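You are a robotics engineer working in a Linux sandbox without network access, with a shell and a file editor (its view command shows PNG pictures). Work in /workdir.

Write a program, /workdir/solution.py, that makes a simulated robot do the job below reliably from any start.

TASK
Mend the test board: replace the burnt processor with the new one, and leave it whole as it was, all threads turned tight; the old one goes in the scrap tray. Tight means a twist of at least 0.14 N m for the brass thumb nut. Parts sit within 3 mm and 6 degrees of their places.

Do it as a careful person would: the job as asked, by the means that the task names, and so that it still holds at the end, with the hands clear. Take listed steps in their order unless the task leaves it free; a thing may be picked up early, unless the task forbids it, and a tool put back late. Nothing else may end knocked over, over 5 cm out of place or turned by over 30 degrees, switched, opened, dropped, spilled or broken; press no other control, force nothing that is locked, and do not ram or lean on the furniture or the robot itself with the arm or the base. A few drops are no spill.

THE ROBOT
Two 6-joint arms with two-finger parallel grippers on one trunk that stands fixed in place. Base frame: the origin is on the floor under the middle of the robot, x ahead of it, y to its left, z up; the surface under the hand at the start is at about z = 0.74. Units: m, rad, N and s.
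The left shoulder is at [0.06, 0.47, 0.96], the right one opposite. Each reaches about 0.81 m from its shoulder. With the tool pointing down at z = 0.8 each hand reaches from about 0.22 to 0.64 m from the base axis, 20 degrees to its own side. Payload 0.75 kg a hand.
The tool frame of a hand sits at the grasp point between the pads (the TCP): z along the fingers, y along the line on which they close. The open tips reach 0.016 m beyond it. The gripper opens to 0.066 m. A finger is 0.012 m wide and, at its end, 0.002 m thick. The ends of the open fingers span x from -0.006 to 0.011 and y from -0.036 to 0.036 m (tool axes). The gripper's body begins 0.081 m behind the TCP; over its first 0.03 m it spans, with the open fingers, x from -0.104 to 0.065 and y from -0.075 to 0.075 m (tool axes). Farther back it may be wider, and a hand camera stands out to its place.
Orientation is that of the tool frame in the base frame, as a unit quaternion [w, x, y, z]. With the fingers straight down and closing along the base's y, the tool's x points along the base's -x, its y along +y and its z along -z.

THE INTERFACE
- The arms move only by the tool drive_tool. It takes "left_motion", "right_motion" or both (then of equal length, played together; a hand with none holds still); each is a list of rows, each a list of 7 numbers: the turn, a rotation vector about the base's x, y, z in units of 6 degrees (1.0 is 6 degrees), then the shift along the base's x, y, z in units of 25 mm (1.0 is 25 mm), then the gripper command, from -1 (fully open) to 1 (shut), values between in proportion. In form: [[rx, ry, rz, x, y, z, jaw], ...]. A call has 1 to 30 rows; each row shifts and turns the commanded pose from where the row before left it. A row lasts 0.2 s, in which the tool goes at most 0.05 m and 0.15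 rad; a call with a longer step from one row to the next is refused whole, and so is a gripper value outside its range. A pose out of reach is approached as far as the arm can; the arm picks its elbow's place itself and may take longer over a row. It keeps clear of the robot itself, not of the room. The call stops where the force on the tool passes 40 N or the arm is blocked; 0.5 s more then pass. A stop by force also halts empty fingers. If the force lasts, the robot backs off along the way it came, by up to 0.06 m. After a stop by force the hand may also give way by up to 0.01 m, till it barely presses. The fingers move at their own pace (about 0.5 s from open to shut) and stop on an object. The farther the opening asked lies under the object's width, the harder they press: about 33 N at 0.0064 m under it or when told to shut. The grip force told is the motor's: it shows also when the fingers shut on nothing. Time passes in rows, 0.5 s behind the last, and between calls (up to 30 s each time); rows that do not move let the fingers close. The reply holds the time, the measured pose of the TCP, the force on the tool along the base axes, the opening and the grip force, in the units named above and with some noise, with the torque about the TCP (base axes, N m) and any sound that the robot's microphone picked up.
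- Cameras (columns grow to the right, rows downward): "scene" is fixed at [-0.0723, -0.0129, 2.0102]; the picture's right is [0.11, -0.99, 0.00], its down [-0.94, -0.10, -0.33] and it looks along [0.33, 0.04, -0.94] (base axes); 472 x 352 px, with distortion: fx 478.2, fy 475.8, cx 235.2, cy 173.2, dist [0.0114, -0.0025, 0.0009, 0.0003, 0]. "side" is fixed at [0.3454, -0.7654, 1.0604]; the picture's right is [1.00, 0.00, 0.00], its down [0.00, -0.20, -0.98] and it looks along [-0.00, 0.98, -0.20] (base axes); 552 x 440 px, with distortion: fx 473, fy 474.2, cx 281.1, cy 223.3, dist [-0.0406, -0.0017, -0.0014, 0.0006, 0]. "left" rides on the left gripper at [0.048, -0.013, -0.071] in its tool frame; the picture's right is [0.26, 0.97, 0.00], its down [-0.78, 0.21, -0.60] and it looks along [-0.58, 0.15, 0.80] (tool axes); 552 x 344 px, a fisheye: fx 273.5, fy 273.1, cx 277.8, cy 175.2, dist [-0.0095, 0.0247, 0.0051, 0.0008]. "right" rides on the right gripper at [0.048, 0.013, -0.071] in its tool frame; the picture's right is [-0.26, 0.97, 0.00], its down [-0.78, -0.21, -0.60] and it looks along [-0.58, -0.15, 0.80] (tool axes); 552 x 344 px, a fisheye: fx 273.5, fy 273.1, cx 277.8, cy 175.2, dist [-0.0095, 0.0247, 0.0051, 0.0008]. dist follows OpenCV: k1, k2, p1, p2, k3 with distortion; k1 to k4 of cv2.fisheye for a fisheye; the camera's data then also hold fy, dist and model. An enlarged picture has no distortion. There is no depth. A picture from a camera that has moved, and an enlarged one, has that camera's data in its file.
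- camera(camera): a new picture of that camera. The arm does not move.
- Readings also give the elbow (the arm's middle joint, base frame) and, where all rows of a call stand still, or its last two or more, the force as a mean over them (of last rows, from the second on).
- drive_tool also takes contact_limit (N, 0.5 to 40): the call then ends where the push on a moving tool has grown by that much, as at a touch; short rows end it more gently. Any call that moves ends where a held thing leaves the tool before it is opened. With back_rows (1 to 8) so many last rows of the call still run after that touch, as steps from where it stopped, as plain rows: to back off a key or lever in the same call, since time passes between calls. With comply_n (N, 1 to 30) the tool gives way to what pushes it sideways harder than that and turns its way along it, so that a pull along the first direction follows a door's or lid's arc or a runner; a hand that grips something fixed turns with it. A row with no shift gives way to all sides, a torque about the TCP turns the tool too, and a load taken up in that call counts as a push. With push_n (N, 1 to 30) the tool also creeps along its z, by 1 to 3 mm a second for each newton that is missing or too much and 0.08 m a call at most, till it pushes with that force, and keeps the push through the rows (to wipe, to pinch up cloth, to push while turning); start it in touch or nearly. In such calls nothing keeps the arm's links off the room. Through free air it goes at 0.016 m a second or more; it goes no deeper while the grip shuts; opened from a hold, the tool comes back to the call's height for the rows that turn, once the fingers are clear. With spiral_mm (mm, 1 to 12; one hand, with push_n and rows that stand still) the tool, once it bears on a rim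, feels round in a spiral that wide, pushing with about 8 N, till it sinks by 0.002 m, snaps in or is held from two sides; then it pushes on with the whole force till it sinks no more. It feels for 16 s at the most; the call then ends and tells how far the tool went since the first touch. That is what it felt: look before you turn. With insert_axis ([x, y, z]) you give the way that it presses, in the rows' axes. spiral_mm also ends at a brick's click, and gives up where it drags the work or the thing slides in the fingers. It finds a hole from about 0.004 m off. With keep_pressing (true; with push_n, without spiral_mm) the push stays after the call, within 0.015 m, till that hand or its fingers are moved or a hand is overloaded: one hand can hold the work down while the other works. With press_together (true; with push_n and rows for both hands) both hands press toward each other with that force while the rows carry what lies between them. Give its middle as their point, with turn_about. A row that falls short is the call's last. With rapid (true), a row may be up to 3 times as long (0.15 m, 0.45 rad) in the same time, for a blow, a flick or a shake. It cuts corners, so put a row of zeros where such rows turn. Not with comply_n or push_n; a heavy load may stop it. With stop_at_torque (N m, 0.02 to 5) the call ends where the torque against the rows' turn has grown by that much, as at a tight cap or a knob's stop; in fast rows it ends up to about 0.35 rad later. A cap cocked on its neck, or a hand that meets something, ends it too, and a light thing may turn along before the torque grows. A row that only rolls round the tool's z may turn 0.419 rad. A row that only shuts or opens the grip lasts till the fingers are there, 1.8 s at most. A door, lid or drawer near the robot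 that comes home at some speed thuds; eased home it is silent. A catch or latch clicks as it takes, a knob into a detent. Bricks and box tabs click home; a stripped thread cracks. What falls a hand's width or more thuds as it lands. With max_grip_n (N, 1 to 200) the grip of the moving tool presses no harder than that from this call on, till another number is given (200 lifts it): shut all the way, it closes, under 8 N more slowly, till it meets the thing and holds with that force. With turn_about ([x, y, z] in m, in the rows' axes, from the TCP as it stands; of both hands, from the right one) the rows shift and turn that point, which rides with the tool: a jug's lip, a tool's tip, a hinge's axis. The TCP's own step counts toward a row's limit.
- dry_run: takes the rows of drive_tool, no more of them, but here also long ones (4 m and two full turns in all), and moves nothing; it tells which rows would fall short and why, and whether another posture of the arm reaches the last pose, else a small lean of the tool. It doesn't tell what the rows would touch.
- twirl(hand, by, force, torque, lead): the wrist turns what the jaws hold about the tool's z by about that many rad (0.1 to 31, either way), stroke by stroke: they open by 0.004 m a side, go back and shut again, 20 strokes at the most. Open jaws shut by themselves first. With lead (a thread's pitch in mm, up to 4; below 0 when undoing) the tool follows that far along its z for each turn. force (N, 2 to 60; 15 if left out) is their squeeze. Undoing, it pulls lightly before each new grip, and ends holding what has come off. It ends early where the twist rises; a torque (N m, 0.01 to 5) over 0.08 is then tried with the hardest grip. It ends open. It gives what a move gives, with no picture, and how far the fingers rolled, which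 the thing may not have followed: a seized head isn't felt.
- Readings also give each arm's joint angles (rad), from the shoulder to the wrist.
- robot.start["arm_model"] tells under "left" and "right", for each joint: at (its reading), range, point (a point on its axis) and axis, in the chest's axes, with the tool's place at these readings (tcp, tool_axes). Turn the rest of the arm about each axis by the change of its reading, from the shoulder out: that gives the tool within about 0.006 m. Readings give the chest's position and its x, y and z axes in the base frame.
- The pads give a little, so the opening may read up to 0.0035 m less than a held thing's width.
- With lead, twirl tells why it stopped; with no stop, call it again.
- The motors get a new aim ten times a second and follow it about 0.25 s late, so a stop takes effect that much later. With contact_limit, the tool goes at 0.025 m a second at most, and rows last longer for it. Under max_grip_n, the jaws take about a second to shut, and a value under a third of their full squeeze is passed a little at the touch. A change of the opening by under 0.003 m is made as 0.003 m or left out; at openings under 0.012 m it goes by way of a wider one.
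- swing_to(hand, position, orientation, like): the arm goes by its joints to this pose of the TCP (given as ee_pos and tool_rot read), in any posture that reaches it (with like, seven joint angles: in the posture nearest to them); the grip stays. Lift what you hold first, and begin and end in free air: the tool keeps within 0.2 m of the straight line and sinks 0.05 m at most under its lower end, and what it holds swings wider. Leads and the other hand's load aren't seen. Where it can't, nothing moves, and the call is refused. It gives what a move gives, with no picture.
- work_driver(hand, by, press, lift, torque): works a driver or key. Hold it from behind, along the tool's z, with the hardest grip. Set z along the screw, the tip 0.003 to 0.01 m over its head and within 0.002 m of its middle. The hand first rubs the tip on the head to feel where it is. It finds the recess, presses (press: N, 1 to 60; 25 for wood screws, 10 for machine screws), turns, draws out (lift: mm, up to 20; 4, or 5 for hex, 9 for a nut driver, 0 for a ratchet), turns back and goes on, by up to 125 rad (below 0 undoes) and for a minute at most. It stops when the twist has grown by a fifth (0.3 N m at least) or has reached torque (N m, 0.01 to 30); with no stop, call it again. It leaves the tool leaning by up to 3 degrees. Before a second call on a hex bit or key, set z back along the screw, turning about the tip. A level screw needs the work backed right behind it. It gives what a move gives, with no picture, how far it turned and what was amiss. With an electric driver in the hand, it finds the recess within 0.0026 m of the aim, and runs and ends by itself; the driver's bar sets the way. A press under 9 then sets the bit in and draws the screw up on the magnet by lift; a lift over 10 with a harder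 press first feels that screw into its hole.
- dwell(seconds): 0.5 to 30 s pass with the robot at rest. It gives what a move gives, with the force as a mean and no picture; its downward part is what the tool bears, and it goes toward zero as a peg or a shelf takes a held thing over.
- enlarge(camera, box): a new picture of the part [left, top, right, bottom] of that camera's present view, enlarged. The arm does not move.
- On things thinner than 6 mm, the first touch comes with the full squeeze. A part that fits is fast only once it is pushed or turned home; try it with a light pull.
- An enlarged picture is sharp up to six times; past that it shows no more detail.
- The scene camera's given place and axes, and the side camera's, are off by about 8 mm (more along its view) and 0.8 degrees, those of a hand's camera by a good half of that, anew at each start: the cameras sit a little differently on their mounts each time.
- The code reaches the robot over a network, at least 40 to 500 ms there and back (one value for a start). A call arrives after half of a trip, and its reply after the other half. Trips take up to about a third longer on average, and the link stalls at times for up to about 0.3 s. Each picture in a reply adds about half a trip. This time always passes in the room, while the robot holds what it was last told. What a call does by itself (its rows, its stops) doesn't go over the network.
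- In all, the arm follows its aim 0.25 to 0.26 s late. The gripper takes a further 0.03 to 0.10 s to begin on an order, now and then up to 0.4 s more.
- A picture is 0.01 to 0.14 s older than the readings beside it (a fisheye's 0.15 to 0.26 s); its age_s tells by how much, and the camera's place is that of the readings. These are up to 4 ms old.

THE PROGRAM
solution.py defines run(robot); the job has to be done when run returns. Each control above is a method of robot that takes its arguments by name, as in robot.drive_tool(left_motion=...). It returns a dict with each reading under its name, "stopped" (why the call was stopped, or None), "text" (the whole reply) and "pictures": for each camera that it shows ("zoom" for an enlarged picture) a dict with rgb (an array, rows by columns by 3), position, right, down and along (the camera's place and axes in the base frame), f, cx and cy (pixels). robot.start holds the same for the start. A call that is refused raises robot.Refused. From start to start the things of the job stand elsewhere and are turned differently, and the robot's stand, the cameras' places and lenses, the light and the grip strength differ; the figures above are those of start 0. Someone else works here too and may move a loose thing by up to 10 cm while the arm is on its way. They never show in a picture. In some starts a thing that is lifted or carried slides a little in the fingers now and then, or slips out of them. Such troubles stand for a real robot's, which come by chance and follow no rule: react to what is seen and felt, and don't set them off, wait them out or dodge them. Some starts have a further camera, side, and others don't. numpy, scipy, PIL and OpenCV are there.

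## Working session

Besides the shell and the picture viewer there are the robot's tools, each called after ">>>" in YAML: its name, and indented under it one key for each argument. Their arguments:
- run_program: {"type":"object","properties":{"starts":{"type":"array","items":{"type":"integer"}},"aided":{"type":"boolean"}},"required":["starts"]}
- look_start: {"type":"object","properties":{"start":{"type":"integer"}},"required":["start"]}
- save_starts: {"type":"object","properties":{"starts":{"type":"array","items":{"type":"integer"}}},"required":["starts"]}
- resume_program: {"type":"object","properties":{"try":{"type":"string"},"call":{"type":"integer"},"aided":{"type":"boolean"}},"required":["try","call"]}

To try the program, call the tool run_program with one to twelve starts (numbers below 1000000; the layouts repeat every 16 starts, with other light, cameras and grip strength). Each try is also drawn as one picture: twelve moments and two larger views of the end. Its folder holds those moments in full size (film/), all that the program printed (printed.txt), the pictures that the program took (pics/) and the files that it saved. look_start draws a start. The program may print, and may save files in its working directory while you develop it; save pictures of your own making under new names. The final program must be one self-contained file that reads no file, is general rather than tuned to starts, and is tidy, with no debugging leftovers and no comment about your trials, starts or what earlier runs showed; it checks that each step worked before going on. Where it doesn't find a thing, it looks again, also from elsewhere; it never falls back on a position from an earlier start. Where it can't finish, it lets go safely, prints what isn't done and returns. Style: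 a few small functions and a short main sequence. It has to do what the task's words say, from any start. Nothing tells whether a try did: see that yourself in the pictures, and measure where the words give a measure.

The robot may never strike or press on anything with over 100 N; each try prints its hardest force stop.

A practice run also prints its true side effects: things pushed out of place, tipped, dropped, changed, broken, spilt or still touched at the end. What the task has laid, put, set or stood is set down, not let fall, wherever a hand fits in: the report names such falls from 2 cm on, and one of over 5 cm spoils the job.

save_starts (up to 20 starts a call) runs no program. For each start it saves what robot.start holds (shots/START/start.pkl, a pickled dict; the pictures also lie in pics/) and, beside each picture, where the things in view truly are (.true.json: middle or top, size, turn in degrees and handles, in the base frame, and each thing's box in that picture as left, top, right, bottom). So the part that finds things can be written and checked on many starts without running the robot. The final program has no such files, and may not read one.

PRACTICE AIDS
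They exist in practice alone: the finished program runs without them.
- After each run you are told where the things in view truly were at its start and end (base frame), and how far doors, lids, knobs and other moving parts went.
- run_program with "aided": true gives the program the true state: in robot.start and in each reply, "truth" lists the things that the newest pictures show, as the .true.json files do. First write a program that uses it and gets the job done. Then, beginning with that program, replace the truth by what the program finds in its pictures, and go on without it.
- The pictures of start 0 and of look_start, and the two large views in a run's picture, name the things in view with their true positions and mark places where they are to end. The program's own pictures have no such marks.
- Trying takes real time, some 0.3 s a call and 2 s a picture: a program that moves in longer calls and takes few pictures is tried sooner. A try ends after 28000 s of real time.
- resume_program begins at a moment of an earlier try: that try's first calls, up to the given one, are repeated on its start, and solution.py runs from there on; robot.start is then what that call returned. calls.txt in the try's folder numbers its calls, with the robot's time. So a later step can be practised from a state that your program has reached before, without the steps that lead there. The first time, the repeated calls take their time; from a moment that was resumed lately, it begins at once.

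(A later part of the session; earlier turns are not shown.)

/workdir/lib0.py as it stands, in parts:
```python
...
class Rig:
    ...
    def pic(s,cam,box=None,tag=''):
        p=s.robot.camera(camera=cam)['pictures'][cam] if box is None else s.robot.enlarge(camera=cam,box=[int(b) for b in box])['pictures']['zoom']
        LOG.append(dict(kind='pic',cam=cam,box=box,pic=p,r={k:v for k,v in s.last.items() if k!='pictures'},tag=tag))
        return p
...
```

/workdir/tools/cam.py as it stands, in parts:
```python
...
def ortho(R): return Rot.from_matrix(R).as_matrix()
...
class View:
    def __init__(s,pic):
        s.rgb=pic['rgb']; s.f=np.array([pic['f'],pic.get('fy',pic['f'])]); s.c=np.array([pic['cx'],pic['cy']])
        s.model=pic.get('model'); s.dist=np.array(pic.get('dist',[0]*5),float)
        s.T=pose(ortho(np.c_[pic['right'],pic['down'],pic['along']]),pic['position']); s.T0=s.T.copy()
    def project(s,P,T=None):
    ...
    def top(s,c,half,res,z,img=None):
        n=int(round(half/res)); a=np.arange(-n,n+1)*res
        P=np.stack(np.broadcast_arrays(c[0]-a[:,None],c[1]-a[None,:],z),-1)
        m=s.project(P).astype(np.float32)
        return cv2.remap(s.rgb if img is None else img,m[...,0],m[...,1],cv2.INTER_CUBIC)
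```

>>> run_program:
  starts: [2,6,7,9,12,13,26,31]
  aided: true

```text
start 2: the program ran to its end; ended at 25 s after 20 calls; force stops 0; side effects: none; picture: runs/007_start2/film.png
truly, at the start (base frame, m): new processor middle [0.342, 0.041, 0.755], turned -93.0 degrees; finned aluminium block middle [0.462, 0.212, 0.78], turned -90.0 degrees; black clamp bar middle [0.462, 0.212, 0.773], turned -90.0 degrees; brass thumb nut middle [0.462, 0.272, 0.788], turned -90.0 degrees; brass thumb nut middle [0.462, 0.152, 0.788], turned -90.0 degrees; rig scrap top [0.487, 0.012, 0.744], turned -90.0 degrees; pink chip rest middle [0.342, 0.041, 0.746], turned -93.0 degrees; black blower middle [0.317, -0.165, 0.745], turned -98.0 degrees; disk caddy middle [0.437, -0.163, 0.745], turned -87.0 degrees; scrap tray middle [0.487, 0.012, 0.751], turned -90.0 degrees; pink chip rest middle [0.312, 0.417, 0.746], turned -90.0 degrees; swab tube middle [0.365, 0.607, 0.781], turned -90.0 degrees; copper heat pipe middle [0.547, -0.258, 0.753], turned -90.0 degrees; blue main board middle [0.377, -0.31, 0.748], turned -88.0 degrees; pink cooler rest middle [0.547, -0.26, 0.748], turned -90.0 degrees; test board leaflet middle [0.691, 0.194, 0.873], turned -91.0 degrees
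truly, at the end (base frame, m): new processor middle [0.342, 0.041, 0.755], turned -93.0 degrees; finned aluminium block middle [0.462, 0.212, 0.78], turned -90.0 degrees; black clamp bar middle [0.462, 0.212, 0.773], turned -90.0 degrees; brass thumb nut middle [0.462, 0.272, 0.788], turned -90.0 degrees; brass thumb nut middle [0.462, 0.152, 0.788], turned -90.0 degrees; rig scrap top [0.487, 0.012, 0.744], turned -90.0 degrees; pink chip rest middle [0.312, 0.417, 0.746], turned -90.0 degrees; swab tube middle [0.365, 0.607, 0.781], turned -90.0 degrees; green swab lid middle [0.365, 0.663, 0.748], turned -90.0 degrees; pink chip rest middle [0.342, 0.041, 0.746], turned -93.0 degrees; test board leaflet middle [0.691, 0.194, 0.873], turned -91.0 degrees; blue main board middle [0.377, -0.31, 0.748], turned -88.0 degrees; yellow dusting brush middle [0.365, 0.72, 0.785], turned -90.0 degrees; scrap tray middle [0.487, 0.012, 0.751], turned -90.0 degrees; orange spray cap middle [0.365, 0.775, 0.752], turned -90.0 degrees; white cleaning caddy middle [0.55, 0.74, 0.754], turned -90.0 degrees

start 6: the program ran to its end; ended at 24 s after 20 calls; force stops 0; side effects: none; picture: runs/007_start6/film.png
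truly, at the start (base frame, m): new processor middle [0.311, -0.234, 0.755], turned -104.0 degrees; finned aluminium block middle [0.462, -0.038, 0.78], turned -90.0 degrees; black clamp bar middle [0.462, -0.038, 0.773], turned -90.0 degrees; brass thumb nut middle [0.462, 0.022, 0.788], turned -90.0 degrees; brass thumb nut middle [0.462, -0.098, 0.788], turned -90.0 degrees; rig scrap top [0.457, -0.213, 0.744], turned -103.0 degrees; pink chip rest middle [0.312, 0.167, 0.746], turned -90.0 degrees; pink chip rest middle [0.311, -0.234, 0.746], turned -104.0 degrees; black blower middle [0.317, -0.415, 0.745], turned -98.0 degrees; scrap tray middle [0.457, -0.213, 0.751], turned -103.0 degrees; disk caddy middle [0.437, -0.413, 0.745], turned -87.0 degrees; swab tube middle [0.365, 0.357, 0.781], turned -90.0 degrees; copper heat pipe middle [0.547, -0.508, 0.753], turned -90.0 degrees; blue main board middle [0.377, -0.56, 0.748], turned -88.0 degrees; pink cooler rest middle [0.547, -0.51, 0.748], turned -90.0 degrees; green swab lid middle [0.365, 0.413, 0.748], turned -90.0 degrees
truly, at the end (base frame, m): new processor middle [0.311, -0.234, 0.755], turned -104.0 degrees; finned aluminium block middle [0.462, -0.038, 0.78], turned -90.0 degrees; black clamp bar middle [0.462, -0.038, 0.773], turned -90.0 degrees; brass thumb nut middle [0.462, 0.022, 0.788], turned -90.0 degrees; brass thumb nut middle [0.462, -0.098, 0.788], turned -90.0 degrees; rig scrap top [0.457, -0.213, 0.744], turned -103.0 degrees; pink chip rest middle [0.311, -0.234, 0.746], turned -104.0 degrees; scrap tray middle [0.457, -0.213, 0.751], turned -103.0 degrees; disk caddy middle [0.437, -0.413, 0.745], turned -87.0 degrees; black blower middle [0.317, -0.415, 0.745], turned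 -98.0 degrees; yellow dusting brush middle [0.365, 0.47, 0.785], turned -90.0 degrees; blue spray bottle middle [0.365, 0.585, 0.793], turned -90.0 degrees; orange spray cap middle [0.365, 0.525, 0.752], turned -90.0 degrees; swab tube middle [0.365, 0.357, 0.781], turned -90.0 degrees; green swab lid middle [0.365, 0.413, 0.748], turned -90.0 degrees; copper heat pipe middle [0.547, -0.508, 0.753], turned -90.0 degrees

start 7: the program ran to its end; ended at 27 s after 20 calls; force stops 0; side effects: none; picture: runs/007_start7/film.png
truly, at the start (base frame, m): new processor middle [0.284, 0.05, 0.755], turned -80.0 degrees; finned aluminium block middle [0.462, 0.162, 0.78], turned -90.0 degrees; black clamp bar middle [0.462, 0.162, 0.773], turned -90.0 degrees; brass thumb nut middle [0.462, 0.222, 0.788], turned -90.0 degrees; brass thumb nut middle [0.462, 0.102, 0.788], turned -90.0 degrees; rig scrap top [0.471, -0.03, 0.744], turned -80.0 degrees; pink chip rest middle [0.284, 0.05, 0.746], turned -80.0 degrees; scrap tray middle [0.471, -0.03, 0.751], turned -80.0 degrees; pink chip rest middle [0.312, 0.367, 0.746], turned -90.0 degrees; black blower middle [0.317, -0.215, 0.745], turned -98.0 degrees; disk caddy middle [0.437, -0.213, 0.745], turned -87.0 degrees; swab tube middle [0.365, 0.557, 0.781], turned -90.0 degrees
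truly, at the end (base frame, m): new processor middle [0.284, 0.05, 0.755], turned -80.0 degrees; finned aluminium block middle [0.462, 0.162, 0.78], turned -90.0 degrees; black clamp bar middle [0.462, 0.162, 0.773], turned -90.0 degrees; brass thumb nut middle [0.462, 0.222, 0.788], turned -90.0 degrees; brass thumb nut middle [0.462, 0.102, 0.788], turned -90.0 degrees; rig scrap top [0.471, -0.03, 0.744], turned -80.0 degrees; pink chip rest middle [0.312, 0.367, 0.746], turned -90.0 degrees; pink chip rest middle [0.284, 0.05, 0.746], turned -80.0 degrees; blue main board middle [0.377, -0.36, 0.748], turned -88.0 degrees; scrap tray middle [0.471, -0.03, 0.751], turned -80.0 degrees; black blower middle [0.317, -0.215, 0.745], turned -98.0 degrees; pink cooler rest middle [0.547, -0.31, 0.748], turned -90.0 degrees; disk caddy middle [0.437, -0.213, 0.745], turned -87.0 degrees; copper heat pipe middle [0.547, -0.308, 0.753], turned -90.0 degrees

start 9: the program ran to its end; ended at 21 s after 20 calls; force stops 0; side effects: none; picture: runs/007_start9/film.png
truly, at the start (base frame, m): new processor middle [0.297, -0.04, 0.755], turned -92.0 degrees; finned aluminium block middle [0.412, 0.112, 0.78], turned -90.0 degrees; black clamp bar middle [0.412, 0.112, 0.773], turned -90.0 degrees; brass thumb nut middle [0.412, 0.172, 0.788], turned -90.0 degrees; brass thumb nut middle [0.412, 0.052, 0.788], turned -90.0 degrees; rig scrap top [0.424, -0.088, 0.744], turned -56.0 degrees; pink chip rest middle [0.297, -0.04, 0.746], turned -92.0 degrees; scrap tray middle [0.424, -0.088, 0.751], turned -56.0 degrees; disk caddy middle [0.387, -0.263, 0.745], turned -87.0 degrees; black blower middle [0.267, -0.265, 0.745], turned -98.0 degrees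; swab tube middle [0.315, 0.507, 0.781], turned -90.0 degrees; pink chip rest middle [0.262, 0.317, 0.746], turned -90.0 degrees; copper heat pipe middle [0.497, -0.358, 0.753], turned -90.0 degrees; green swab lid middle [0.315, 0.563, 0.748], turned -90.0 degrees; yellow dusting brush middle [0.315, 0.62, 0.785], turned -90.0 degrees; pink cooler rest middle [0.497, -0.36, 0.748], turned -90.0 degrees
truly, at the end (base frame, m): new processor middle [0.297, -0.04, 0.755], turned -92.0 degrees; finned aluminium block middle [0.412, 0.112, 0.78], turned -90.0 degrees; black clamp bar middle [0.412, 0.112, 0.773], turned -90.0 degrees; brass thumb nut middle [0.412, 0.172, 0.788], turned -90.0 degrees; brass thumb nut middle [0.412, 0.052, 0.788], turned -90.0 degrees; rig scrap top [0.424, -0.088, 0.744], turned -56.0 degrees; pink chip rest middle [0.262, 0.317, 0.746], turned -90.0 degrees; swab tube middle [0.315, 0.507, 0.781], turned -90.0 degrees; blue main board middle [0.327, -0.41, 0.748], turned -88.0 degrees; green swab lid middle [0.315, 0.563, 0.748], turned -90.0 degrees; pink chip rest middle [0.297, -0.04, 0.746], turned -92.0 degrees; yellow dusting brush middle [0.315, 0.62, 0.785], turned -90.0 degrees; pink cooler rest middle [0.497, -0.36, 0.748], turned -90.0 degrees; black blower middle [0.267, -0.265, 0.745], turned -98.0 degrees; scrap tray middle [0.424, -0.088, 0.751], turned -56.0 degrees; disk caddy middle [0.387, -0.263, 0.745], turned -87.0 degrees

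start 12: the program ran to its end; ended at 28 s after 20 calls; force stops 0; side effects: none; picture: runs/007_start12/film.png
truly, at the start (base frame, m): new processor middle [0.323, -0.138, 0.755], turned -119.0 degrees; finned aluminium block middle [0.412, 0.112, 0.78], turned -90.0 degrees; black clamp bar middle [0.412, 0.112, 0.773], turned -90.0 degrees; brass thumb nut middle [0.412, 0.172, 0.788], turned -90.0 degrees; brass thumb nut middle [0.412, 0.052, 0.788], turned -90.0 degrees; rig scrap top [0.437, -0.088, 0.744], turned -90.0 degrees; pink chip rest middle [0.323, -0.138, 0.746], turned -119.0 degrees; pink chip rest middle [0.262, 0.317, 0.746], turned -90.0 degrees; scrap tray middle [0.437, -0.088, 0.751], turned -90.0 degrees; black blower middle [0.267, -0.265, 0.745], turned -98.0 degrees; disk caddy middle [0.387, -0.263, 0.745], turned -87.0 degrees; swab tube middle [0.315, 0.507, 0.781], turned -90.0 degrees
truly, at the end (base frame, m): new processor middle [0.323, -0.138, 0.755], turned -119.0 degrees; finned aluminium block middle [0.412, 0.112, 0.78], turned -90.0 degrees; black clamp bar middle [0.412, 0.112, 0.773], turned -90.0 degrees; brass thumb nut middle [0.412, 0.172, 0.788], turned -90.0 degrees; brass thumb nut middle [0.412, 0.052, 0.788], turned -90.0 degrees; rig scrap top [0.437, -0.088, 0.744], turned -90.0 degrees; pink chip rest middle [0.262, 0.317, 0.746], turned -90.0 degrees; swab tube middle [0.315, 0.507, 0.781], turned -90.0 degrees; blue main board middle [0.327, -0.41, 0.748], turned -88.0 degrees; green swab lid middle [0.315, 0.563, 0.748], turned -90.0 degrees; yellow dusting brush middle [0.315, 0.62, 0.785], turned -90.0 degrees; pink cooler rest middle [0.497, -0.36, 0.748], turned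 -90.0 degrees; black blower middle [0.267, -0.265, 0.745], turned -98.0 degrees; scrap tray middle [0.437, -0.088, 0.751], turned -90.0 degrees; disk caddy middle [0.387, -0.263, 0.745], turned -87.0 degrees; copper heat pipe middle [0.497, -0.358, 0.753], turned -90.0 degrees

start 13: the program ran to its end; ended at 29 s after 20 calls; force stops 0; side effects: none; picture: runs/007_start13/film.png
truly, at the start (base frame, m): new processor middle [0.278, -0.009, 0.755], turned -59.0 degrees; finned aluminium block middle [0.362, 0.212, 0.78], turned -90.0 degrees; black clamp bar middle [0.362, 0.212, 0.773], turned -90.0 degrees; brass thumb nut middle [0.362, 0.272, 0.788], turned -90.0 degrees; brass thumb nut middle [0.362, 0.152, 0.788], turned -90.0 degrees; rig scrap top [0.387, 0.012, 0.744], turned -90.0 degrees; scrap tray middle [0.387, 0.012, 0.751], turned -90.0 degrees; pink chip rest middle [0.278, -0.009, 0.746], turned -59.0 degrees; disk caddy middle [0.337, -0.163, 0.745], turned -87.0 degrees; black blower middle [0.217, -0.165, 0.745], turned -98.0 degrees; copper heat pipe middle [0.447, -0.258, 0.753], turned -90.0 degrees; test board leaflet middle [0.601, 0.12, 0.873], turned -84.0 degrees; pink cooler rest middle [0.447, -0.26, 0.748], turned -90.0 degrees; swab tube middle [0.265, 0.607, 0.781], turned -90.0 degrees; blue main board middle [0.277, -0.31, 0.748], turned -88.0 degrees; pink chip rest middle [0.212, 0.417, 0.746], turned -90.0 degrees
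truly, at the end (base frame, m): new processor middle [0.278, -0.009, 0.755], turned -59.0 degrees; finned aluminium block middle [0.362, 0.212, 0.78], turned -90.0 degrees; black clamp bar middle [0.362, 0.212, 0.773], turned -90.0 degrees; brass thumb nut middle [0.362, 0.272, 0.788], turned -90.0 degrees; brass thumb nut middle [0.362, 0.152, 0.788], turned -90.0 degrees; rig scrap top [0.387, 0.012, 0.744], turned -90.0 degrees; pink chip rest middle [0.212, 0.417, 0.746], turned -90.0 degrees; swab tube middle [0.265, 0.607, 0.781], turned -90.0 degrees; blue main board middle [0.277, -0.31, 0.748], turned -88.0 degrees; yellow dusting brush middle [0.265, 0.72, 0.785], turned -90.0 degrees; scrap tray middle [0.387, 0.012, 0.751], turned -90.0 degrees; right lid hinge middle [0.547, -0.365, 0.766], turned -85.0 degrees; pink chip rest middle [0.278, -0.009, 0.746], turned -59.0 degrees; test board leaflet middle [0.601, 0.12, 0.873], turned -84.0 degrees; pink cooler rest middle [0.447, -0.26, 0.748], turned -90.0 degrees; copper heat pipe middle [0.447, -0.258, 0.753], turned -90.0 degrees

start 26: the program ran to its end; ended at 26 s after 20 calls; force stops 0; side effects: none; picture: runs/007_start26/film.png
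truly, at the start (base frame, m): new processor middle [0.315, -0.034, 0.755], turned -96.0 degrees; finned aluminium block middle [0.462, 0.062, 0.78], turned -90.0 degrees; black clamp bar middle [0.462, 0.062, 0.773], turned -90.0 degrees; brass thumb nut middle [0.462, 0.122, 0.788], turned -90.0 degrees; brass thumb nut middle [0.462, 0.002, 0.788], turned -90.0 degrees; rig scrap top [0.487, -0.138, 0.744], turned -90.0 degrees; pink chip rest middle [0.315, -0.034, 0.746], turned -96.0 degrees; scrap tray middle [0.487, -0.138, 0.751], turned -90.0 degrees; pink chip rest middle [0.312, 0.267, 0.746], turned -90.0 degrees; black blower middle [0.317, -0.315, 0.745], turned -98.0 degrees; disk caddy middle [0.437, -0.313, 0.745], turned -87.0 degrees; copper heat pipe middle [0.547, -0.408, 0.753], turned -90.0 degrees; swab tube middle [0.365, 0.457, 0.781], turned -90.0 degrees; test board leaflet middle [0.72, 0.113, 0.873], turned -90.0 degrees
truly, at the end (base frame, m): new processor middle [0.315, -0.034, 0.755], turned -96.0 degrees; finned aluminium block middle [0.462, 0.062, 0.78], turned -90.0 degrees; black clamp bar middle [0.462, 0.062, 0.773], turned -90.0 degrees; brass thumb nut middle [0.462, 0.122, 0.788], turned -90.0 degrees; brass thumb nut middle [0.462, 0.002, 0.788], turned -90.0 degrees; rig scrap top [0.487, -0.138, 0.744], turned -90.0 degrees; pink chip rest middle [0.312, 0.267, 0.746], turned -90.0 degrees; swab tube middle [0.365, 0.457, 0.781], turned -90.0 degrees; pink chip rest middle [0.315, -0.034, 0.746], turned -96.0 degrees; blue main board middle [0.377, -0.46, 0.748], turned -88.0 degrees; green swab lid middle [0.365, 0.513, 0.748], turned -90.0 degrees; black blower middle [0.317, -0.315, 0.745], turned -98.0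 degrees; test board leaflet middle [0.72, 0.113, 0.873], turned -90.0 degrees; yellow dusting brush middle [0.365, 0.57, 0.785], turned -90.0 degrees; disk caddy middle [0.437, -0.313, 0.745], turned -87.0 degrees; scrap tray middle [0.487, -0.138, 0.751], turned -90.0 degrees

start 31: the program ran to its end; ended at 23 s after 20 calls; force stops 0; side effects: none; picture: runs/007_start31/film.png
truly, at the start (base frame, m): new processor middle [0.283, -0.02, 0.755], turned -110.0 degrees; finned aluminium block middle [0.362, 0.212, 0.78], turned -90.0 degrees; black clamp bar middle [0.362, 0.212, 0.773], turned -90.0 degrees; brass thumb nut middle [0.362, 0.272, 0.788], turned -90.0 degrees; brass thumb nut middle [0.362, 0.152, 0.788], turned -90.0 degrees; rig scrap top [0.387, 0.012, 0.744], turned -90.0 degrees; scrap tray middle [0.387, 0.012, 0.751], turned -90.0 degrees; pink chip rest middle [0.283, -0.02, 0.746], turned -110.0 degrees; disk caddy middle [0.337, -0.163, 0.745], turned -87.0 degrees; black blower middle [0.217, -0.165, 0.745], turned -98.0 degrees; copper heat pipe middle [0.447, -0.258, 0.753], turned -90.0 degrees; pink cooler rest middle [0.447, -0.26, 0.748], turned -90.0 degrees; blue main board middle [0.277, -0.31, 0.748], turned -88.0 degrees; pink chip rest middle [0.212, 0.417, 0.746], turned -90.0 degrees; swab tube middle [0.265, 0.607, 0.781], turned -90.0 degrees; test board leaflet middle [0.665, 0.196, 0.873], turned -86.0 degrees
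truly, at the end (base frame, m): new processor middle [0.283, -0.02, 0.755], turned -110.0 degrees; finned aluminium block middle [0.362, 0.212, 0.78], turned -90.0 degrees; black clamp bar middle [0.362, 0.212, 0.773], turned -90.0 degrees; brass thumb nut middle [0.362, 0.272, 0.788], turned -90.0 degrees; brass thumb nut middle [0.362, 0.152, 0.788], turned -90.0 degrees; rig scrap top [0.387, 0.012, 0.744], turned -90.0 degrees; pink chip rest middle [0.212, 0.417, 0.746], turned -90.0 degrees; swab tube middle [0.265, 0.607, 0.781], turned -90.0 degrees; green swab lid middle [0.265, 0.663, 0.748], turned -90.0 degrees; blue main board middle [0.277, -0.31, 0.748], turned -88.0 degrees; yellow dusting brush middle [0.265, 0.72, 0.785], turned -90.0 degrees; scrap tray middle [0.387, 0.012, 0.751], turned -90.0 degrees; right lid hinge middle [0.547, -0.365, 0.766], turned -85.0 degrees; pink chip rest middle [0.283, -0.02, 0.746], turned -110.0 degrees; pink cooler rest middle [0.447, -0.26, 0.748], turned -90.0 degrees; orange spray cap middle [0.265, 0.775, 0.752], turned -90.0 degrees
```

```bash
cd /workdir
python3 - <<'EOF'
import sys,pickle; sys.path.insert(0,'tools')
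from cam import *
ims=[]
for s in (2,6,7,9,12,13,26,31):
    L=pickle.load(open(f'runs/007_start{s}/log.pkl','rb'))
    b=np.array([t for t in L[0]['r']['truth'] if t['name'].startswith('finned')][0]['centre'])
    v=View([e for e in L if e['kind']=='pic' and e['tag']=='board'][0]['pic'])
    print(s,v.f[0]/np.linalg.norm(v.T[:3,3]-b)/1e3,[round(e['pic']['f']/np.linalg.norm(v.T[:3,3]-b)/1e3,2) for e in L if e['kind']=='pic' and e['tag']=='part'])
    ims.append(v.top(b,0.11,0.0006,0.754))
cv2.imwrite('/tmp/m.png',np.vstack([np.hstack(ims[:4]),np.hstack(ims[4:])])[...,::-1])
EOF
```

```text
2 1.2689130607905748 [np.float64(2.34), np.float64(2.39), np.float64(2.39), np.float64(2.35)]
6 1.2784338022402622 [np.float64(2.36), np.float64(2.36), np.float64(2.4), np.float64(2.4)]
7 1.260073036106837 [np.float64(2.39), np.float64(2.32), np.float64(2.39), np.float64(2.32)]
9 1.2643455241985115 [np.float64(2.39), np.float64(2.33), np.float64(2.39), np.float64(2.33)]
12 1.2567245779235088 [np.float64(2.35), np.float64(2.31), np.float64(2.39), np.float64(2.35)]
13 1.254393819094905 [np.float64(2.37), np.float64(2.28), np.float64(2.4), np.float64(2.34)]
26 1.2814466738296055 [np.float64(2.37), np.float64(2.37), np.float64(2.37), np.float64(2.37)]
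31 1.2671126404930135 [np.float64(2.37), np.float64(2.34), np.float64(2.41), np.float64(2.37)]
```

View /tmp/m.png

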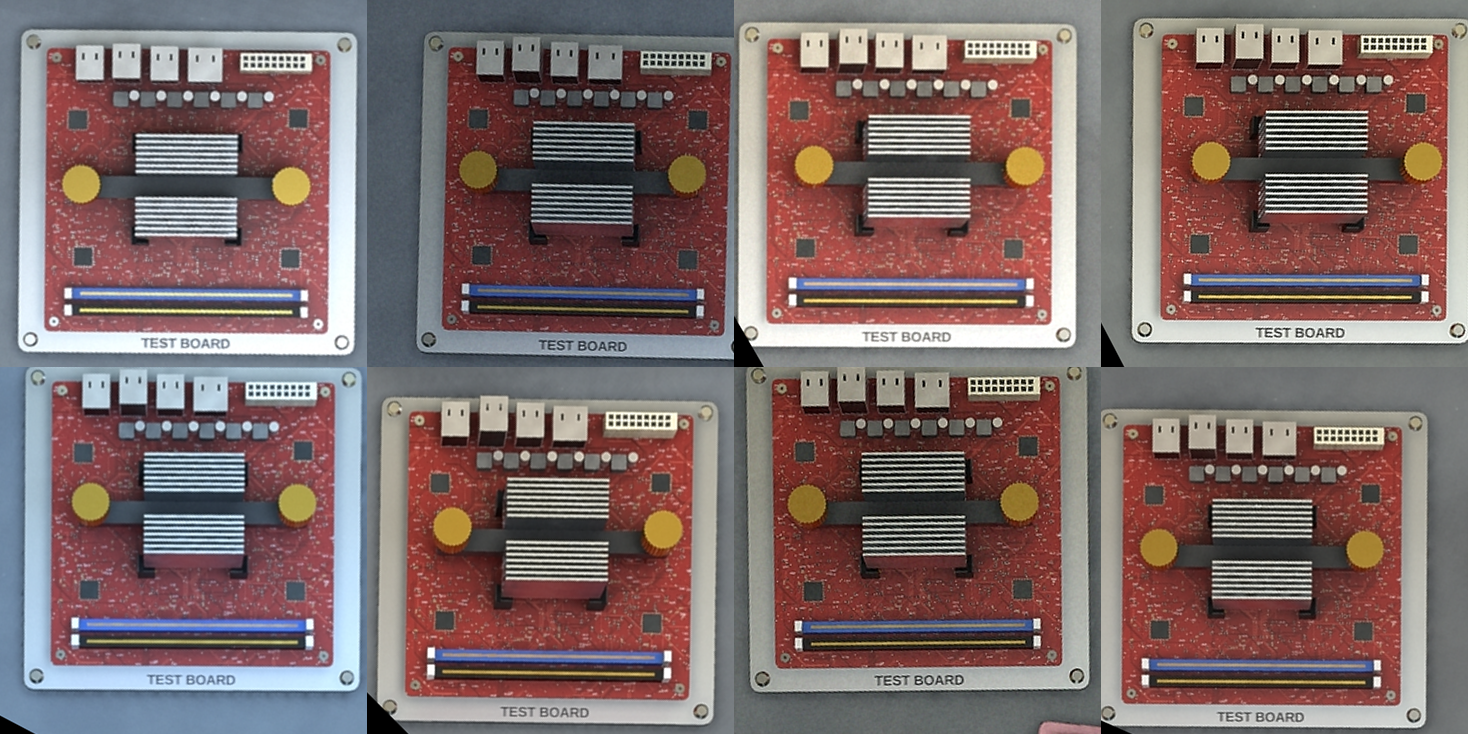

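```bash
cd /workdir; mkdir -p src; cat > src/a_base.py <<'EOF'
"""Replace the burnt processor of the test board.

All places are given in the board's frame: the origin lies under the middle of the socket,
x runs from the memory slots to the ports, y along the clamp bar, and z is the base's height.
The hand cameras track the print on the circuit board, which tells where the hands truly are.
"""
import cv2
import numpy as np
from numpy.linalg import inv, norm
from scipy.ndimage import map_coordinates
from scipy.optimize import least_squares
from scipy.spatial.transform import Rotation

MM = 0.001
DEG = np.pi / 180
TABLE = 0.740
PCB = 0.754
PCB_SIDE = 0.170
TIP = 0.016
OPEN = 0.066


class Trouble(Exception):
    """A step that did not work."""


# ---------------------------------------------------------------- geometry

def frame(place=(0, 0, 0), turn=(0, 0, 0)):
    pose = np.eye(4)
    pose[:3, :3] = cv2.Rodrigues(np.array(turn, float))[0]
    pose[:3, 3] = place
    return pose


def frame_of_axes(place, axes):
    return frame(place, Rotation.from_matrix(np.transpose(axes)).as_rotvec())


def upright(x, y, z, yaw=0.0):
    return frame((x, y, z), (0, 0, yaw))


def downward(x, y, z, yaw=0.0):
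    """The tool with its fingers straight down; at yaw 0 they close along y."""
    return upright(x, y, z, yaw) @ np.diag([-1.0, 1, -1, 1])


def nudged(pose, shift=(0, 0, 0), turn=(0, 0, 0)):
    """The pose shifted, and turned about its own origin, along the fixed axes."""
    moved = frame(turn=turn) @ pose
    moved[:3, 3] = pose[:3, 3] + shift
    return moved


def raised(pose, height):
    return nudged(pose, (0, 0, height))


def gap(goal, pose):
    """The turn and the shift that lead from pose to goal."""
    turn = Rotation.from_matrix(goal[:3, :3] @ pose[:3, :3].T).as_rotvec()
    return np.r_[turn, goal[:3, 3] - pose[:3, 3]]


def carry(pose, points):
    return np.asarray(points) @ pose[:3, :3].T + pose[:3, 3]


def yaw_of(pose):
    return np.arctan2(-pose[0, 1], pose[1, 1])


def wrapped(angle, period=2 * np.pi):
    return (angle + period / 2) % period - period / 2


def cuboid(length, width, low, high):
    return np.array([[x * length / 2, y * width / 2, z]
                     for z in (high, low) for x, y in ((1, 1), (-1, 1), (-1, -1), (1, -1))])


def cylinder(radius, low, high):
    angles = np.arange(24) * 15 * DEG
    return np.array([[radius * np.cos(a), radius * np.sin(a), z] for z in (high, low) for a in angles])


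def finger(width, side):
    """The corners of the last 2 cm of a finger in the tool frame."""
    corners = np.array([[x, y, 16] for x in (-1, 9) for y in (0, 1.6)]
                       + [[x, y, -4] for x in (-8, 12.9) for y in (1.9, 10.6)]) * MM
    return (corners + (0, width / 2, 0)) * (1, side, 1)


EOF
cat > src/b_view.py <<'EOF'
# ---------------------------------------------------------------- pictures

class View:
    """A picture with its lens and its camera's pose."""

    def __init__(self, picture):
        self.rgb = picture["rgb"].astype(np.float32)
        self.focus = np.array([picture["f"], picture.get("fy", picture["f"])])
        self.centre = np.array([picture["cx"], picture["cy"]])
        self.model = picture.get("model")
        self.dist = picture.get("dist")
        self.pose = frame_of_axes(picture["position"], [picture[a] for a in ("right", "down", "along")])

    def project(self, points, pose=None):
        pose = self.pose if pose is None else pose
        local = (np.asarray(points) - pose[:3, 3]) @ pose[:3, :3]
        k = self.dist
        if self.model == "fisheye":
            radius = norm(local[..., :2], axis=-1, keepdims=True) + 1e-12
            angle = np.arctan2(radius, local[..., 2:])
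            flat = local[..., :2] / radius * angle * np.polyval([k[3], k[2], k[1], k[0], 1], angle ** 2)
        else:
            flat = local[..., :2] / np.maximum(local[..., 2:], 1e-4)
            if self.model:
                flat = flat * np.polyval([k[1], k[0], 1], (flat ** 2).sum(-1, keepdims=True))
        return flat * self.focus + self.centre

    def box_round(self, points):
        pixels = self.project(points)
        size = self.rgb.shape[1::-1]
        low = np.clip(pixels.min(0), 0, np.subtract(size, 40))
        return [int(v) for v in (*low, *np.clip(pixels.max(0), low + 40, size))]

    def flatten(self, grid, image=None):
        """The picture as it would lie on a grid of places; black where it shows nothing."""
        pixels = np.clip(self.project(grid), -9, 9999).astype(np.float32)
        return cv2.remap(self.rgb if image is None else image, pixels, None, cv2.INTER_CUBIC)


def grid(pose, half, step):
    """Square-spaced places on the xy plane of a pose; rows run along x."""
    along = np.arange(-round(half / step), round(half / step) + 1) * step
    return carry(pose, np.stack(np.broadcast_arrays(along[:, None], along[None, :], 0.0), -1))


def blurred(image, sigma):
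    return cv2.GaussianBlur(image.astype(np.float32), (0, 0), sigma)


def redness(rgb):
    return rgb[..., 0] - (rgb[..., 1] + rgb[..., 2]) / 2


def is_red(rgb):
    red, green, blue = np.moveaxis(rgb + 4, -1, 0)
    return (red > 1.25 * green) & (red > 1.15 * blue) & (green < 1.35 * blue)


def blobs(mask, places, bridge=1):
    """The smallest rectangles round the patches of a mask: (pose, length, width, fill)."""
    step = norm(places[1, 0] - places[0, 0])
    mask = cv2.morphologyEx(mask.astype(np.uint8), cv2.MORPH_CLOSE, np.ones((bridge, bridge)))
    found = []
    for contour in cv2.findContours(mask, cv2.RETR_EXTERNAL, cv2.CHAIN_APPROX_SIMPLE)[0]:
        corners = places[contour[:, 0, 1], contour[:, 0, 0]]
        (x, y), sides, angle = cv2.minAreaRect(corners[:, :2].astype(np.float32))
        if min(sides) > 2 * step:
            yaw = wrapped((angle + 90 * (sides[1] > sides[0])) * DEG, np.pi)
            fill = cv2.contourArea(contour) * step ** 2 / np.prod(sides)
            found.append((upright(x, y, corners[0, 2], yaw), max(sides) + step, min(sides) + step, fill))
    return found


def trace(score, corners, reach):
    """Points on the hull of corners, with the nearby places where the score falls most steeply."""
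    hull = cv2.convexHull(corners.astype(np.float32), returnPoints=False)[:, 0]
    first, second = hull, np.roll(hull, -1)
    lengths = norm(corners[second] - corners[first], axis=1)
    spots = np.linspace(0, lengths.sum(), 200, endpoint=False) + 0.5
    edge = np.minimum(np.searchsorted(np.cumsum(lengths), spots), len(hull) - 1)
    share = (1 - (np.cumsum(lengths)[edge] - spots) / lengths[edge])[:, None]
    mix = np.eye(len(corners))[first[edge]] * (1 - share) + np.eye(len(corners))[second[edge]] * share
    normals = (corners[second] - corners[first])[edge, ::-1] * (1, -1) / lengths[edge, None]
    steps = np.arange(-reach - 1, reach + 1.1, 0.5)
    probes = (mix @ corners)[:, None] + steps[None, :, None] * normals[:, None]
    profile = map_coordinates(score, [probes[..., 1], probes[..., 0]], order=1, cval=np.nan)
    fall = np.nan_to_num(profile[:, :-2] - profile[:, 2:])
    best = (fall * (1 - 0.5 * (steps[1:-1] / (reach + 1)) ** 2))[:, 1:-1].argmax(1) + 1
    before, peak, after = (fall[np.arange(len(best)), best + d] for d in (-1, 0, 1))
    offset = steps[best + 1] + np.clip((after - before) / (4 * (2 * peak - before - after) + 1e-6), -0.5, 0.5)
    seen = np.isfinite(profile[:, len(steps) // 2])
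    sharp = seen & (peak > max(1.0, 0.2 * np.percentile(peak[seen], 70) if seen.any() else 0))
    return mix[sharp], normals[sharp], ((mix @ corners) * normals).sum(1)[sharp] + offset[sharp], seen.sum()


def fit_outlines(scores, shapes, spread, reaches):
    """Fit convex outlines to the edges of score pictures.

    shapes(x) gives the corners in each picture; spread is how far x may lie from zero.
    Returns x and the share of the visible outline that lies on an edge.
    """
    x = np.zeros(len(spread))

    def misses(x):
        return np.concatenate([((mix @ corners) * normals).sum(1) - found
                               for corners, (mix, normals, found, _) in zip(shapes(x * spread), traces)])

    for reach in reaches:
        traces = [trace(score, corners, reach) for score, corners in zip(scores, shapes(x * spread))]
        soft = max(reach / 4, 0.7)
        x = least_squares(lambda x: np.r_[softened(misses(x), soft), 3 * soft * x], x, max_nfev=12).x
    return x * spread, (abs(misses(x)) < 1.5).sum() / max(sum(t[3] for t in traces), 60)


def softened(misses, scale):
    """Residuals whose squares grow only slowly beyond scale."""
    return np.sign(misses) * scale * np.sqrt(np.log1p((misses / scale) ** 2))


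# ---------------------------------------------------------------- the board as a landmark

MAP_STEP = 0.4 * MM
MAP = grid(upright(0, 0, PCB), 0.12, MAP_STEP)
PATCH = 16


def print_of(flat):
    """The fine print of the circuit board in a flattened picture, and where it is seen."""
    seen = cv2.morphologyEx(is_red(blurred(flat, 2.5)).astype(np.uint8), cv2.MORPH_CLOSE, np.ones((7, 7)))
    seen = cv2.erode(seen, np.ones((5, 5)))
    light = np.log(np.maximum(flat[..., 1] + 0.3 * flat[..., 0], 0) + 10)
    return np.clip(blurred(light, 1.0) - blurred(light, 3), -0.15, 0.15) * seen, seen


def match_print(view, known, reach):
    """Places on the board, and the pixels at which the view shows them."""
    fine, seen = print_of(view.flatten(MAP))
    known = np.pad(known, reach)
    pairs = []
    for row in range(PATCH, len(fine) - PATCH, PATCH):
        for col in range(PATCH, len(fine) - PATCH, PATCH):
            patch = np.s_[row - PATCH:row + PATCH + 1, col - PATCH:col + PATCH + 1]
            if seen[patch].mean() < 0.7:
                continue
            around = known[row - PATCH:row + PATCH + 1 + 2 * reach, col - PATCH:col + PATCH + 1 + 2 * reach]
            likeness = cv2.matchTemplate(around, fine[patch], cv2.TM_CCOEFF_NORMED)
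            _, top, _, (j, i) = cv2.minMaxLoc(likeness)
            if top > 0.35 and 0 < min(i, j) and max(i, j) < 2 * reach:
                sides = np.array([likeness[i - 1:i + 2:2, j], likeness[i, j - 1:j + 2:2]])
                peak = (i, j) + (sides[:, 1] - sides[:, 0]) / (4 * top - 2 * sides.sum(1) + 1e-9)
                pairs.append([row, col, *(peak - reach + (row, col))])
    if len(pairs) < 12:
        return None
    pairs = np.array(pairs)
    agree = cv2.findHomography(pairs[:, :2], pairs[:, 2:], cv2.RANSAC, 1 + reach / 60, maxIters=8000)[1]
    if agree is None or agree.sum() < 12:
        return None
    shown, true = (MAP[0, 0] + np.c_[p, np.zeros(len(p))] * MAP_STEP
                   for p in np.hsplit(pairs[agree[:, 0] > 0], 2))
    return true, view.project(shown)


class Bench:
    """The fixed camera, tied to the board, and the map of the board's print."""

    def __init__(self, robot):
        self.robot = robot
        self.shift = np.eye(4)
        self.overview = self.look()
        board = self.outline_board()
        self.base = inv(board)
        self.shift = self.base
        self.align()
        quarters = [self.zoom(carry(upright(x, y, PCB), cuboid(0.1, 0.1, 0, 0)))
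                    for x in (-0.042, 0.042) for y in (-0.042, 0.042)]
        prints, seen = zip(*(print_of(view.flatten(MAP)) for view in quarters))
        self.known = (sum(prints) / np.maximum(sum(seen), 1)).astype(np.float32)

    def look(self):
        view = View(self.robot.camera(camera="scene")["pictures"]["scene"])
        view.pose = self.shift @ view.pose
        return view

    def zoom(self, points):
        view = View(self.robot.enlarge(camera="scene", box=self.overview.box_round(points))["pictures"]["zoom"])
        view.pose = self.shift @ view.pose
        return view

    def outline_board(self):
        places = grid(upright(0.45, 0, PCB), 0.6, 2.5 * MM)
        reds = blobs(is_red(self.overview.flatten(places)), places, bridge=7)
        squares = [(abs(length - PCB_SIDE) + abs(width - PCB_SIDE) + 0.03 * (1 - fill), pose)
                   for pose, length, width, fill in reds]
        miss, pose = min(squares, key=lambda s: s[0], default=(1, None))
        if miss > 0.04:
            raise Trouble("the test board is not in sight")
        return upright(pose[0, 3], pose[1, 3], 0, wrapped(yaw_of(pose), np.pi / 2))

    def align(self):
        """Correct the camera's pose so that the circuit board's outline fits."""
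        self.overview.pose = self.shift @ self.overview.pose
        slab = cuboid(PCB_SIDE, PCB_SIDE, -1.6 * MM, 0)
        view = self.zoom(carry(upright(0, 0, PCB), slab * 1.12))

        def lying(x):
            return frame(x[:3] + (0, 0, PCB), x[3:])

        x, match = fit_outlines([blurred(redness(view.rgb), 0.8)], lambda x: [view.project(carry(lying(x), slab))],
                                np.array([0.01, 0.01, 0.02, 0.01, 0.01, 0.05]), (10, 5, 3, 2))
        if match < 0.6:
            raise Trouble("the outline of the test board is hidden")
        correction = upright(0, 0, PCB) @ inv(lying(x))
        self.shift = correction @ self.shift
        self.overview.pose = correction @ self.overview.pose


EOF
cat > tools/devlib.py <<'EOF'
import glob,pickle,json,os
_src=''.join(open(f).read() for f in sorted(glob.glob('/workdir/src/[a-y]_*.py')))
exec(compile(_src,'/tmp/_all.py','exec')); open('/tmp/_all.py','w').write(_src)
np.set_printoptions(precision=2,suppress=True,linewidth=200)
def show(ims,cols=3,out='/tmp/m.png',scale=1):
    ims=[np.clip(i,0,255).astype(np.uint8) for i in ims]; ims=[np.dstack([i]*3) if i.ndim==2 else i for i in ims]
    if scale!=1: ims=[cv2.resize(i,None,fx=scale,fy=scale,interpolation=cv2.INTER_AREA) for i in ims]
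    h=max(i.shape[0] for i in ims); w=max(i.shape[1] for i in ims); rows=-(-len(ims)//cols)
    W=np.zeros((h*rows,w*min(cols,len(ims)),3),np.uint8)
    for k,i in enumerate(ims): W[k//cols*h:k//cols*h+i.shape[0],k%cols*w:k%cols*w+i.shape[1]]=i
    cv2.imwrite(out,W[...,::-1])
EOF
cat > /tmp/a.py <<'EOF'
import sys; sys.path.insert(0,'tools')
from devlib import *
o=cv2.imread('runs/006_start0/ortho.png')[...,::-1]
dev=print_of(blurred(o,0.7)[::2,::2][::-1,::-1].copy())[0]
class Fake:
    def __init__(s,L): s.P=iter([e['pic'] for e in L if e['kind']=='pic'])
    def camera(s,camera): return {'pictures':{camera:next(s.P)}}
    def enlarge(s,camera,box): return {'pictures':{'zoom':next(s.P)}}
for s in (2,6,7,9,12,13,26,31):
    L=pickle.load(open(f'runs/007_start{s}/log.pkl','rb'))
    b=np.array([t for t in L[0]['r']['truth'] if t['name'].startswith('finned')][0]['centre'])
    B=Bench(Fake(L)); out=[]
    for e in [e for e in L if e['kind']=='pic' and e['tag']=='view']:
        T=[]
        for known in (dev,B.known):
            v=View(e['pic']); v.pose=upright(-b[0],-b[1],0)@v.pose
            for reach in (70,8,3):
                m=match_print(v,known,reach)
                if m is None: break
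                T0=v.pose; r=least_squares(lambda x:(v.project(m[0],T0@frame(x[3:],x[:3]))-m[1]).ravel(),np.zeros(6),loss='soft_l1',f_scale=.3,x_scale=.01); v.pose=T0@frame(r.x[3:],r.x[:3])
            T.append(v.pose@frame((0,0,0.1)))
        g=gap(*T); out.append(f"{0 if m is None else len(m[0])} {g[:3]/DEG} {g[3:]/MM}")
    print(s,(inv(B.base)[:2,3]-b[:2])/MM,round(yaw_of(B.base)/DEG,1),' | '.join(out))
EOF
python3 /tmp/a.py
```

```text
2 [-3.25 -3.25] -0.0 158 [-0.14 -0.07  0.01] [ 0.14  0.26 -0.17] | 93 [ 0.01 -0.05  0.05] [ 0.23 -0.18 -0.06] | 78 [ 0.1  -0.03  0.04] [ 0.26 -0.31  0.02]
6 [ -4.24 -20.98] 0.9 167 [ 0.3   0.13 -0.02] [ 0.46 -0.98  0.41] | 147 [ 0.19 -0.01 -0.03] [ 0.09 -0.28 -0.15] | 120 [ 0.3  -0.21 -0.03] [-0.16 -0.47 -0.11]
7 [1.75 5.5 ] -0.0 181 [-0.21 -0.07  0.02] [ 0.12  0.76 -0.26] | 135 [-0.09 -0.14  0.06] [ 0.05  0.19 -0.28] | 143 [-0.01 -0.09  0.06] [ 0.09  0.08 -0.1 ]
9 [  5.5 -12. ] -0.0 158 [ 0.36 -0.17  0.05] [-0.01 -1.15 -0.21] | 97 [ 0.06 -0.08  0.01] [ 0.4  -0.12  0.03] | 96 [ 0.19  0.15 -0.04] [ 0.66 -0.28  0.11]
12 [18.  -4.5] -0.0 182 [0.08 0.29 0.07] [ 1.1  -0.13 -0.02] | 96 [0.05 0.19 0.07] [0.45 0.07 0.  ] | 68 [0.17 0.05 0.09] [ 0.33 -0.19 -0.07]
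13 [-2.   0.5] -0.0 139 [0.23 0.08 0.02] [ 0.47 -0.69  0.19] | 86 [-0.38 -0.22 -0.02] [-0.02  0.53 -0.03] | 112 [0.08 0.13 0.02] [ 0.43 -0.05  0.15]
26 [16.75  1.75] -0.0 168 [0.03 0.26 0.03] [ 1.02 -0.05  0.16] | 145 [-0.16  0.17 -0.03] [ 0.5   0.29 -0.2 ] | 127 [-0.19  0.09 -0.  ] [ 0.37  0.35 -0.2 ]
31 [-8.35 14.31] 1.0 187 [-0.22 -0.14  0.01] [-0.13  0.82 -0.14] | 115 [-0.08 -0.23  0.05] [-0.06  0.22 -0.17] | 124 [-0.08 -0.18  0.04] [-0.01  0.22 -0.09]
```

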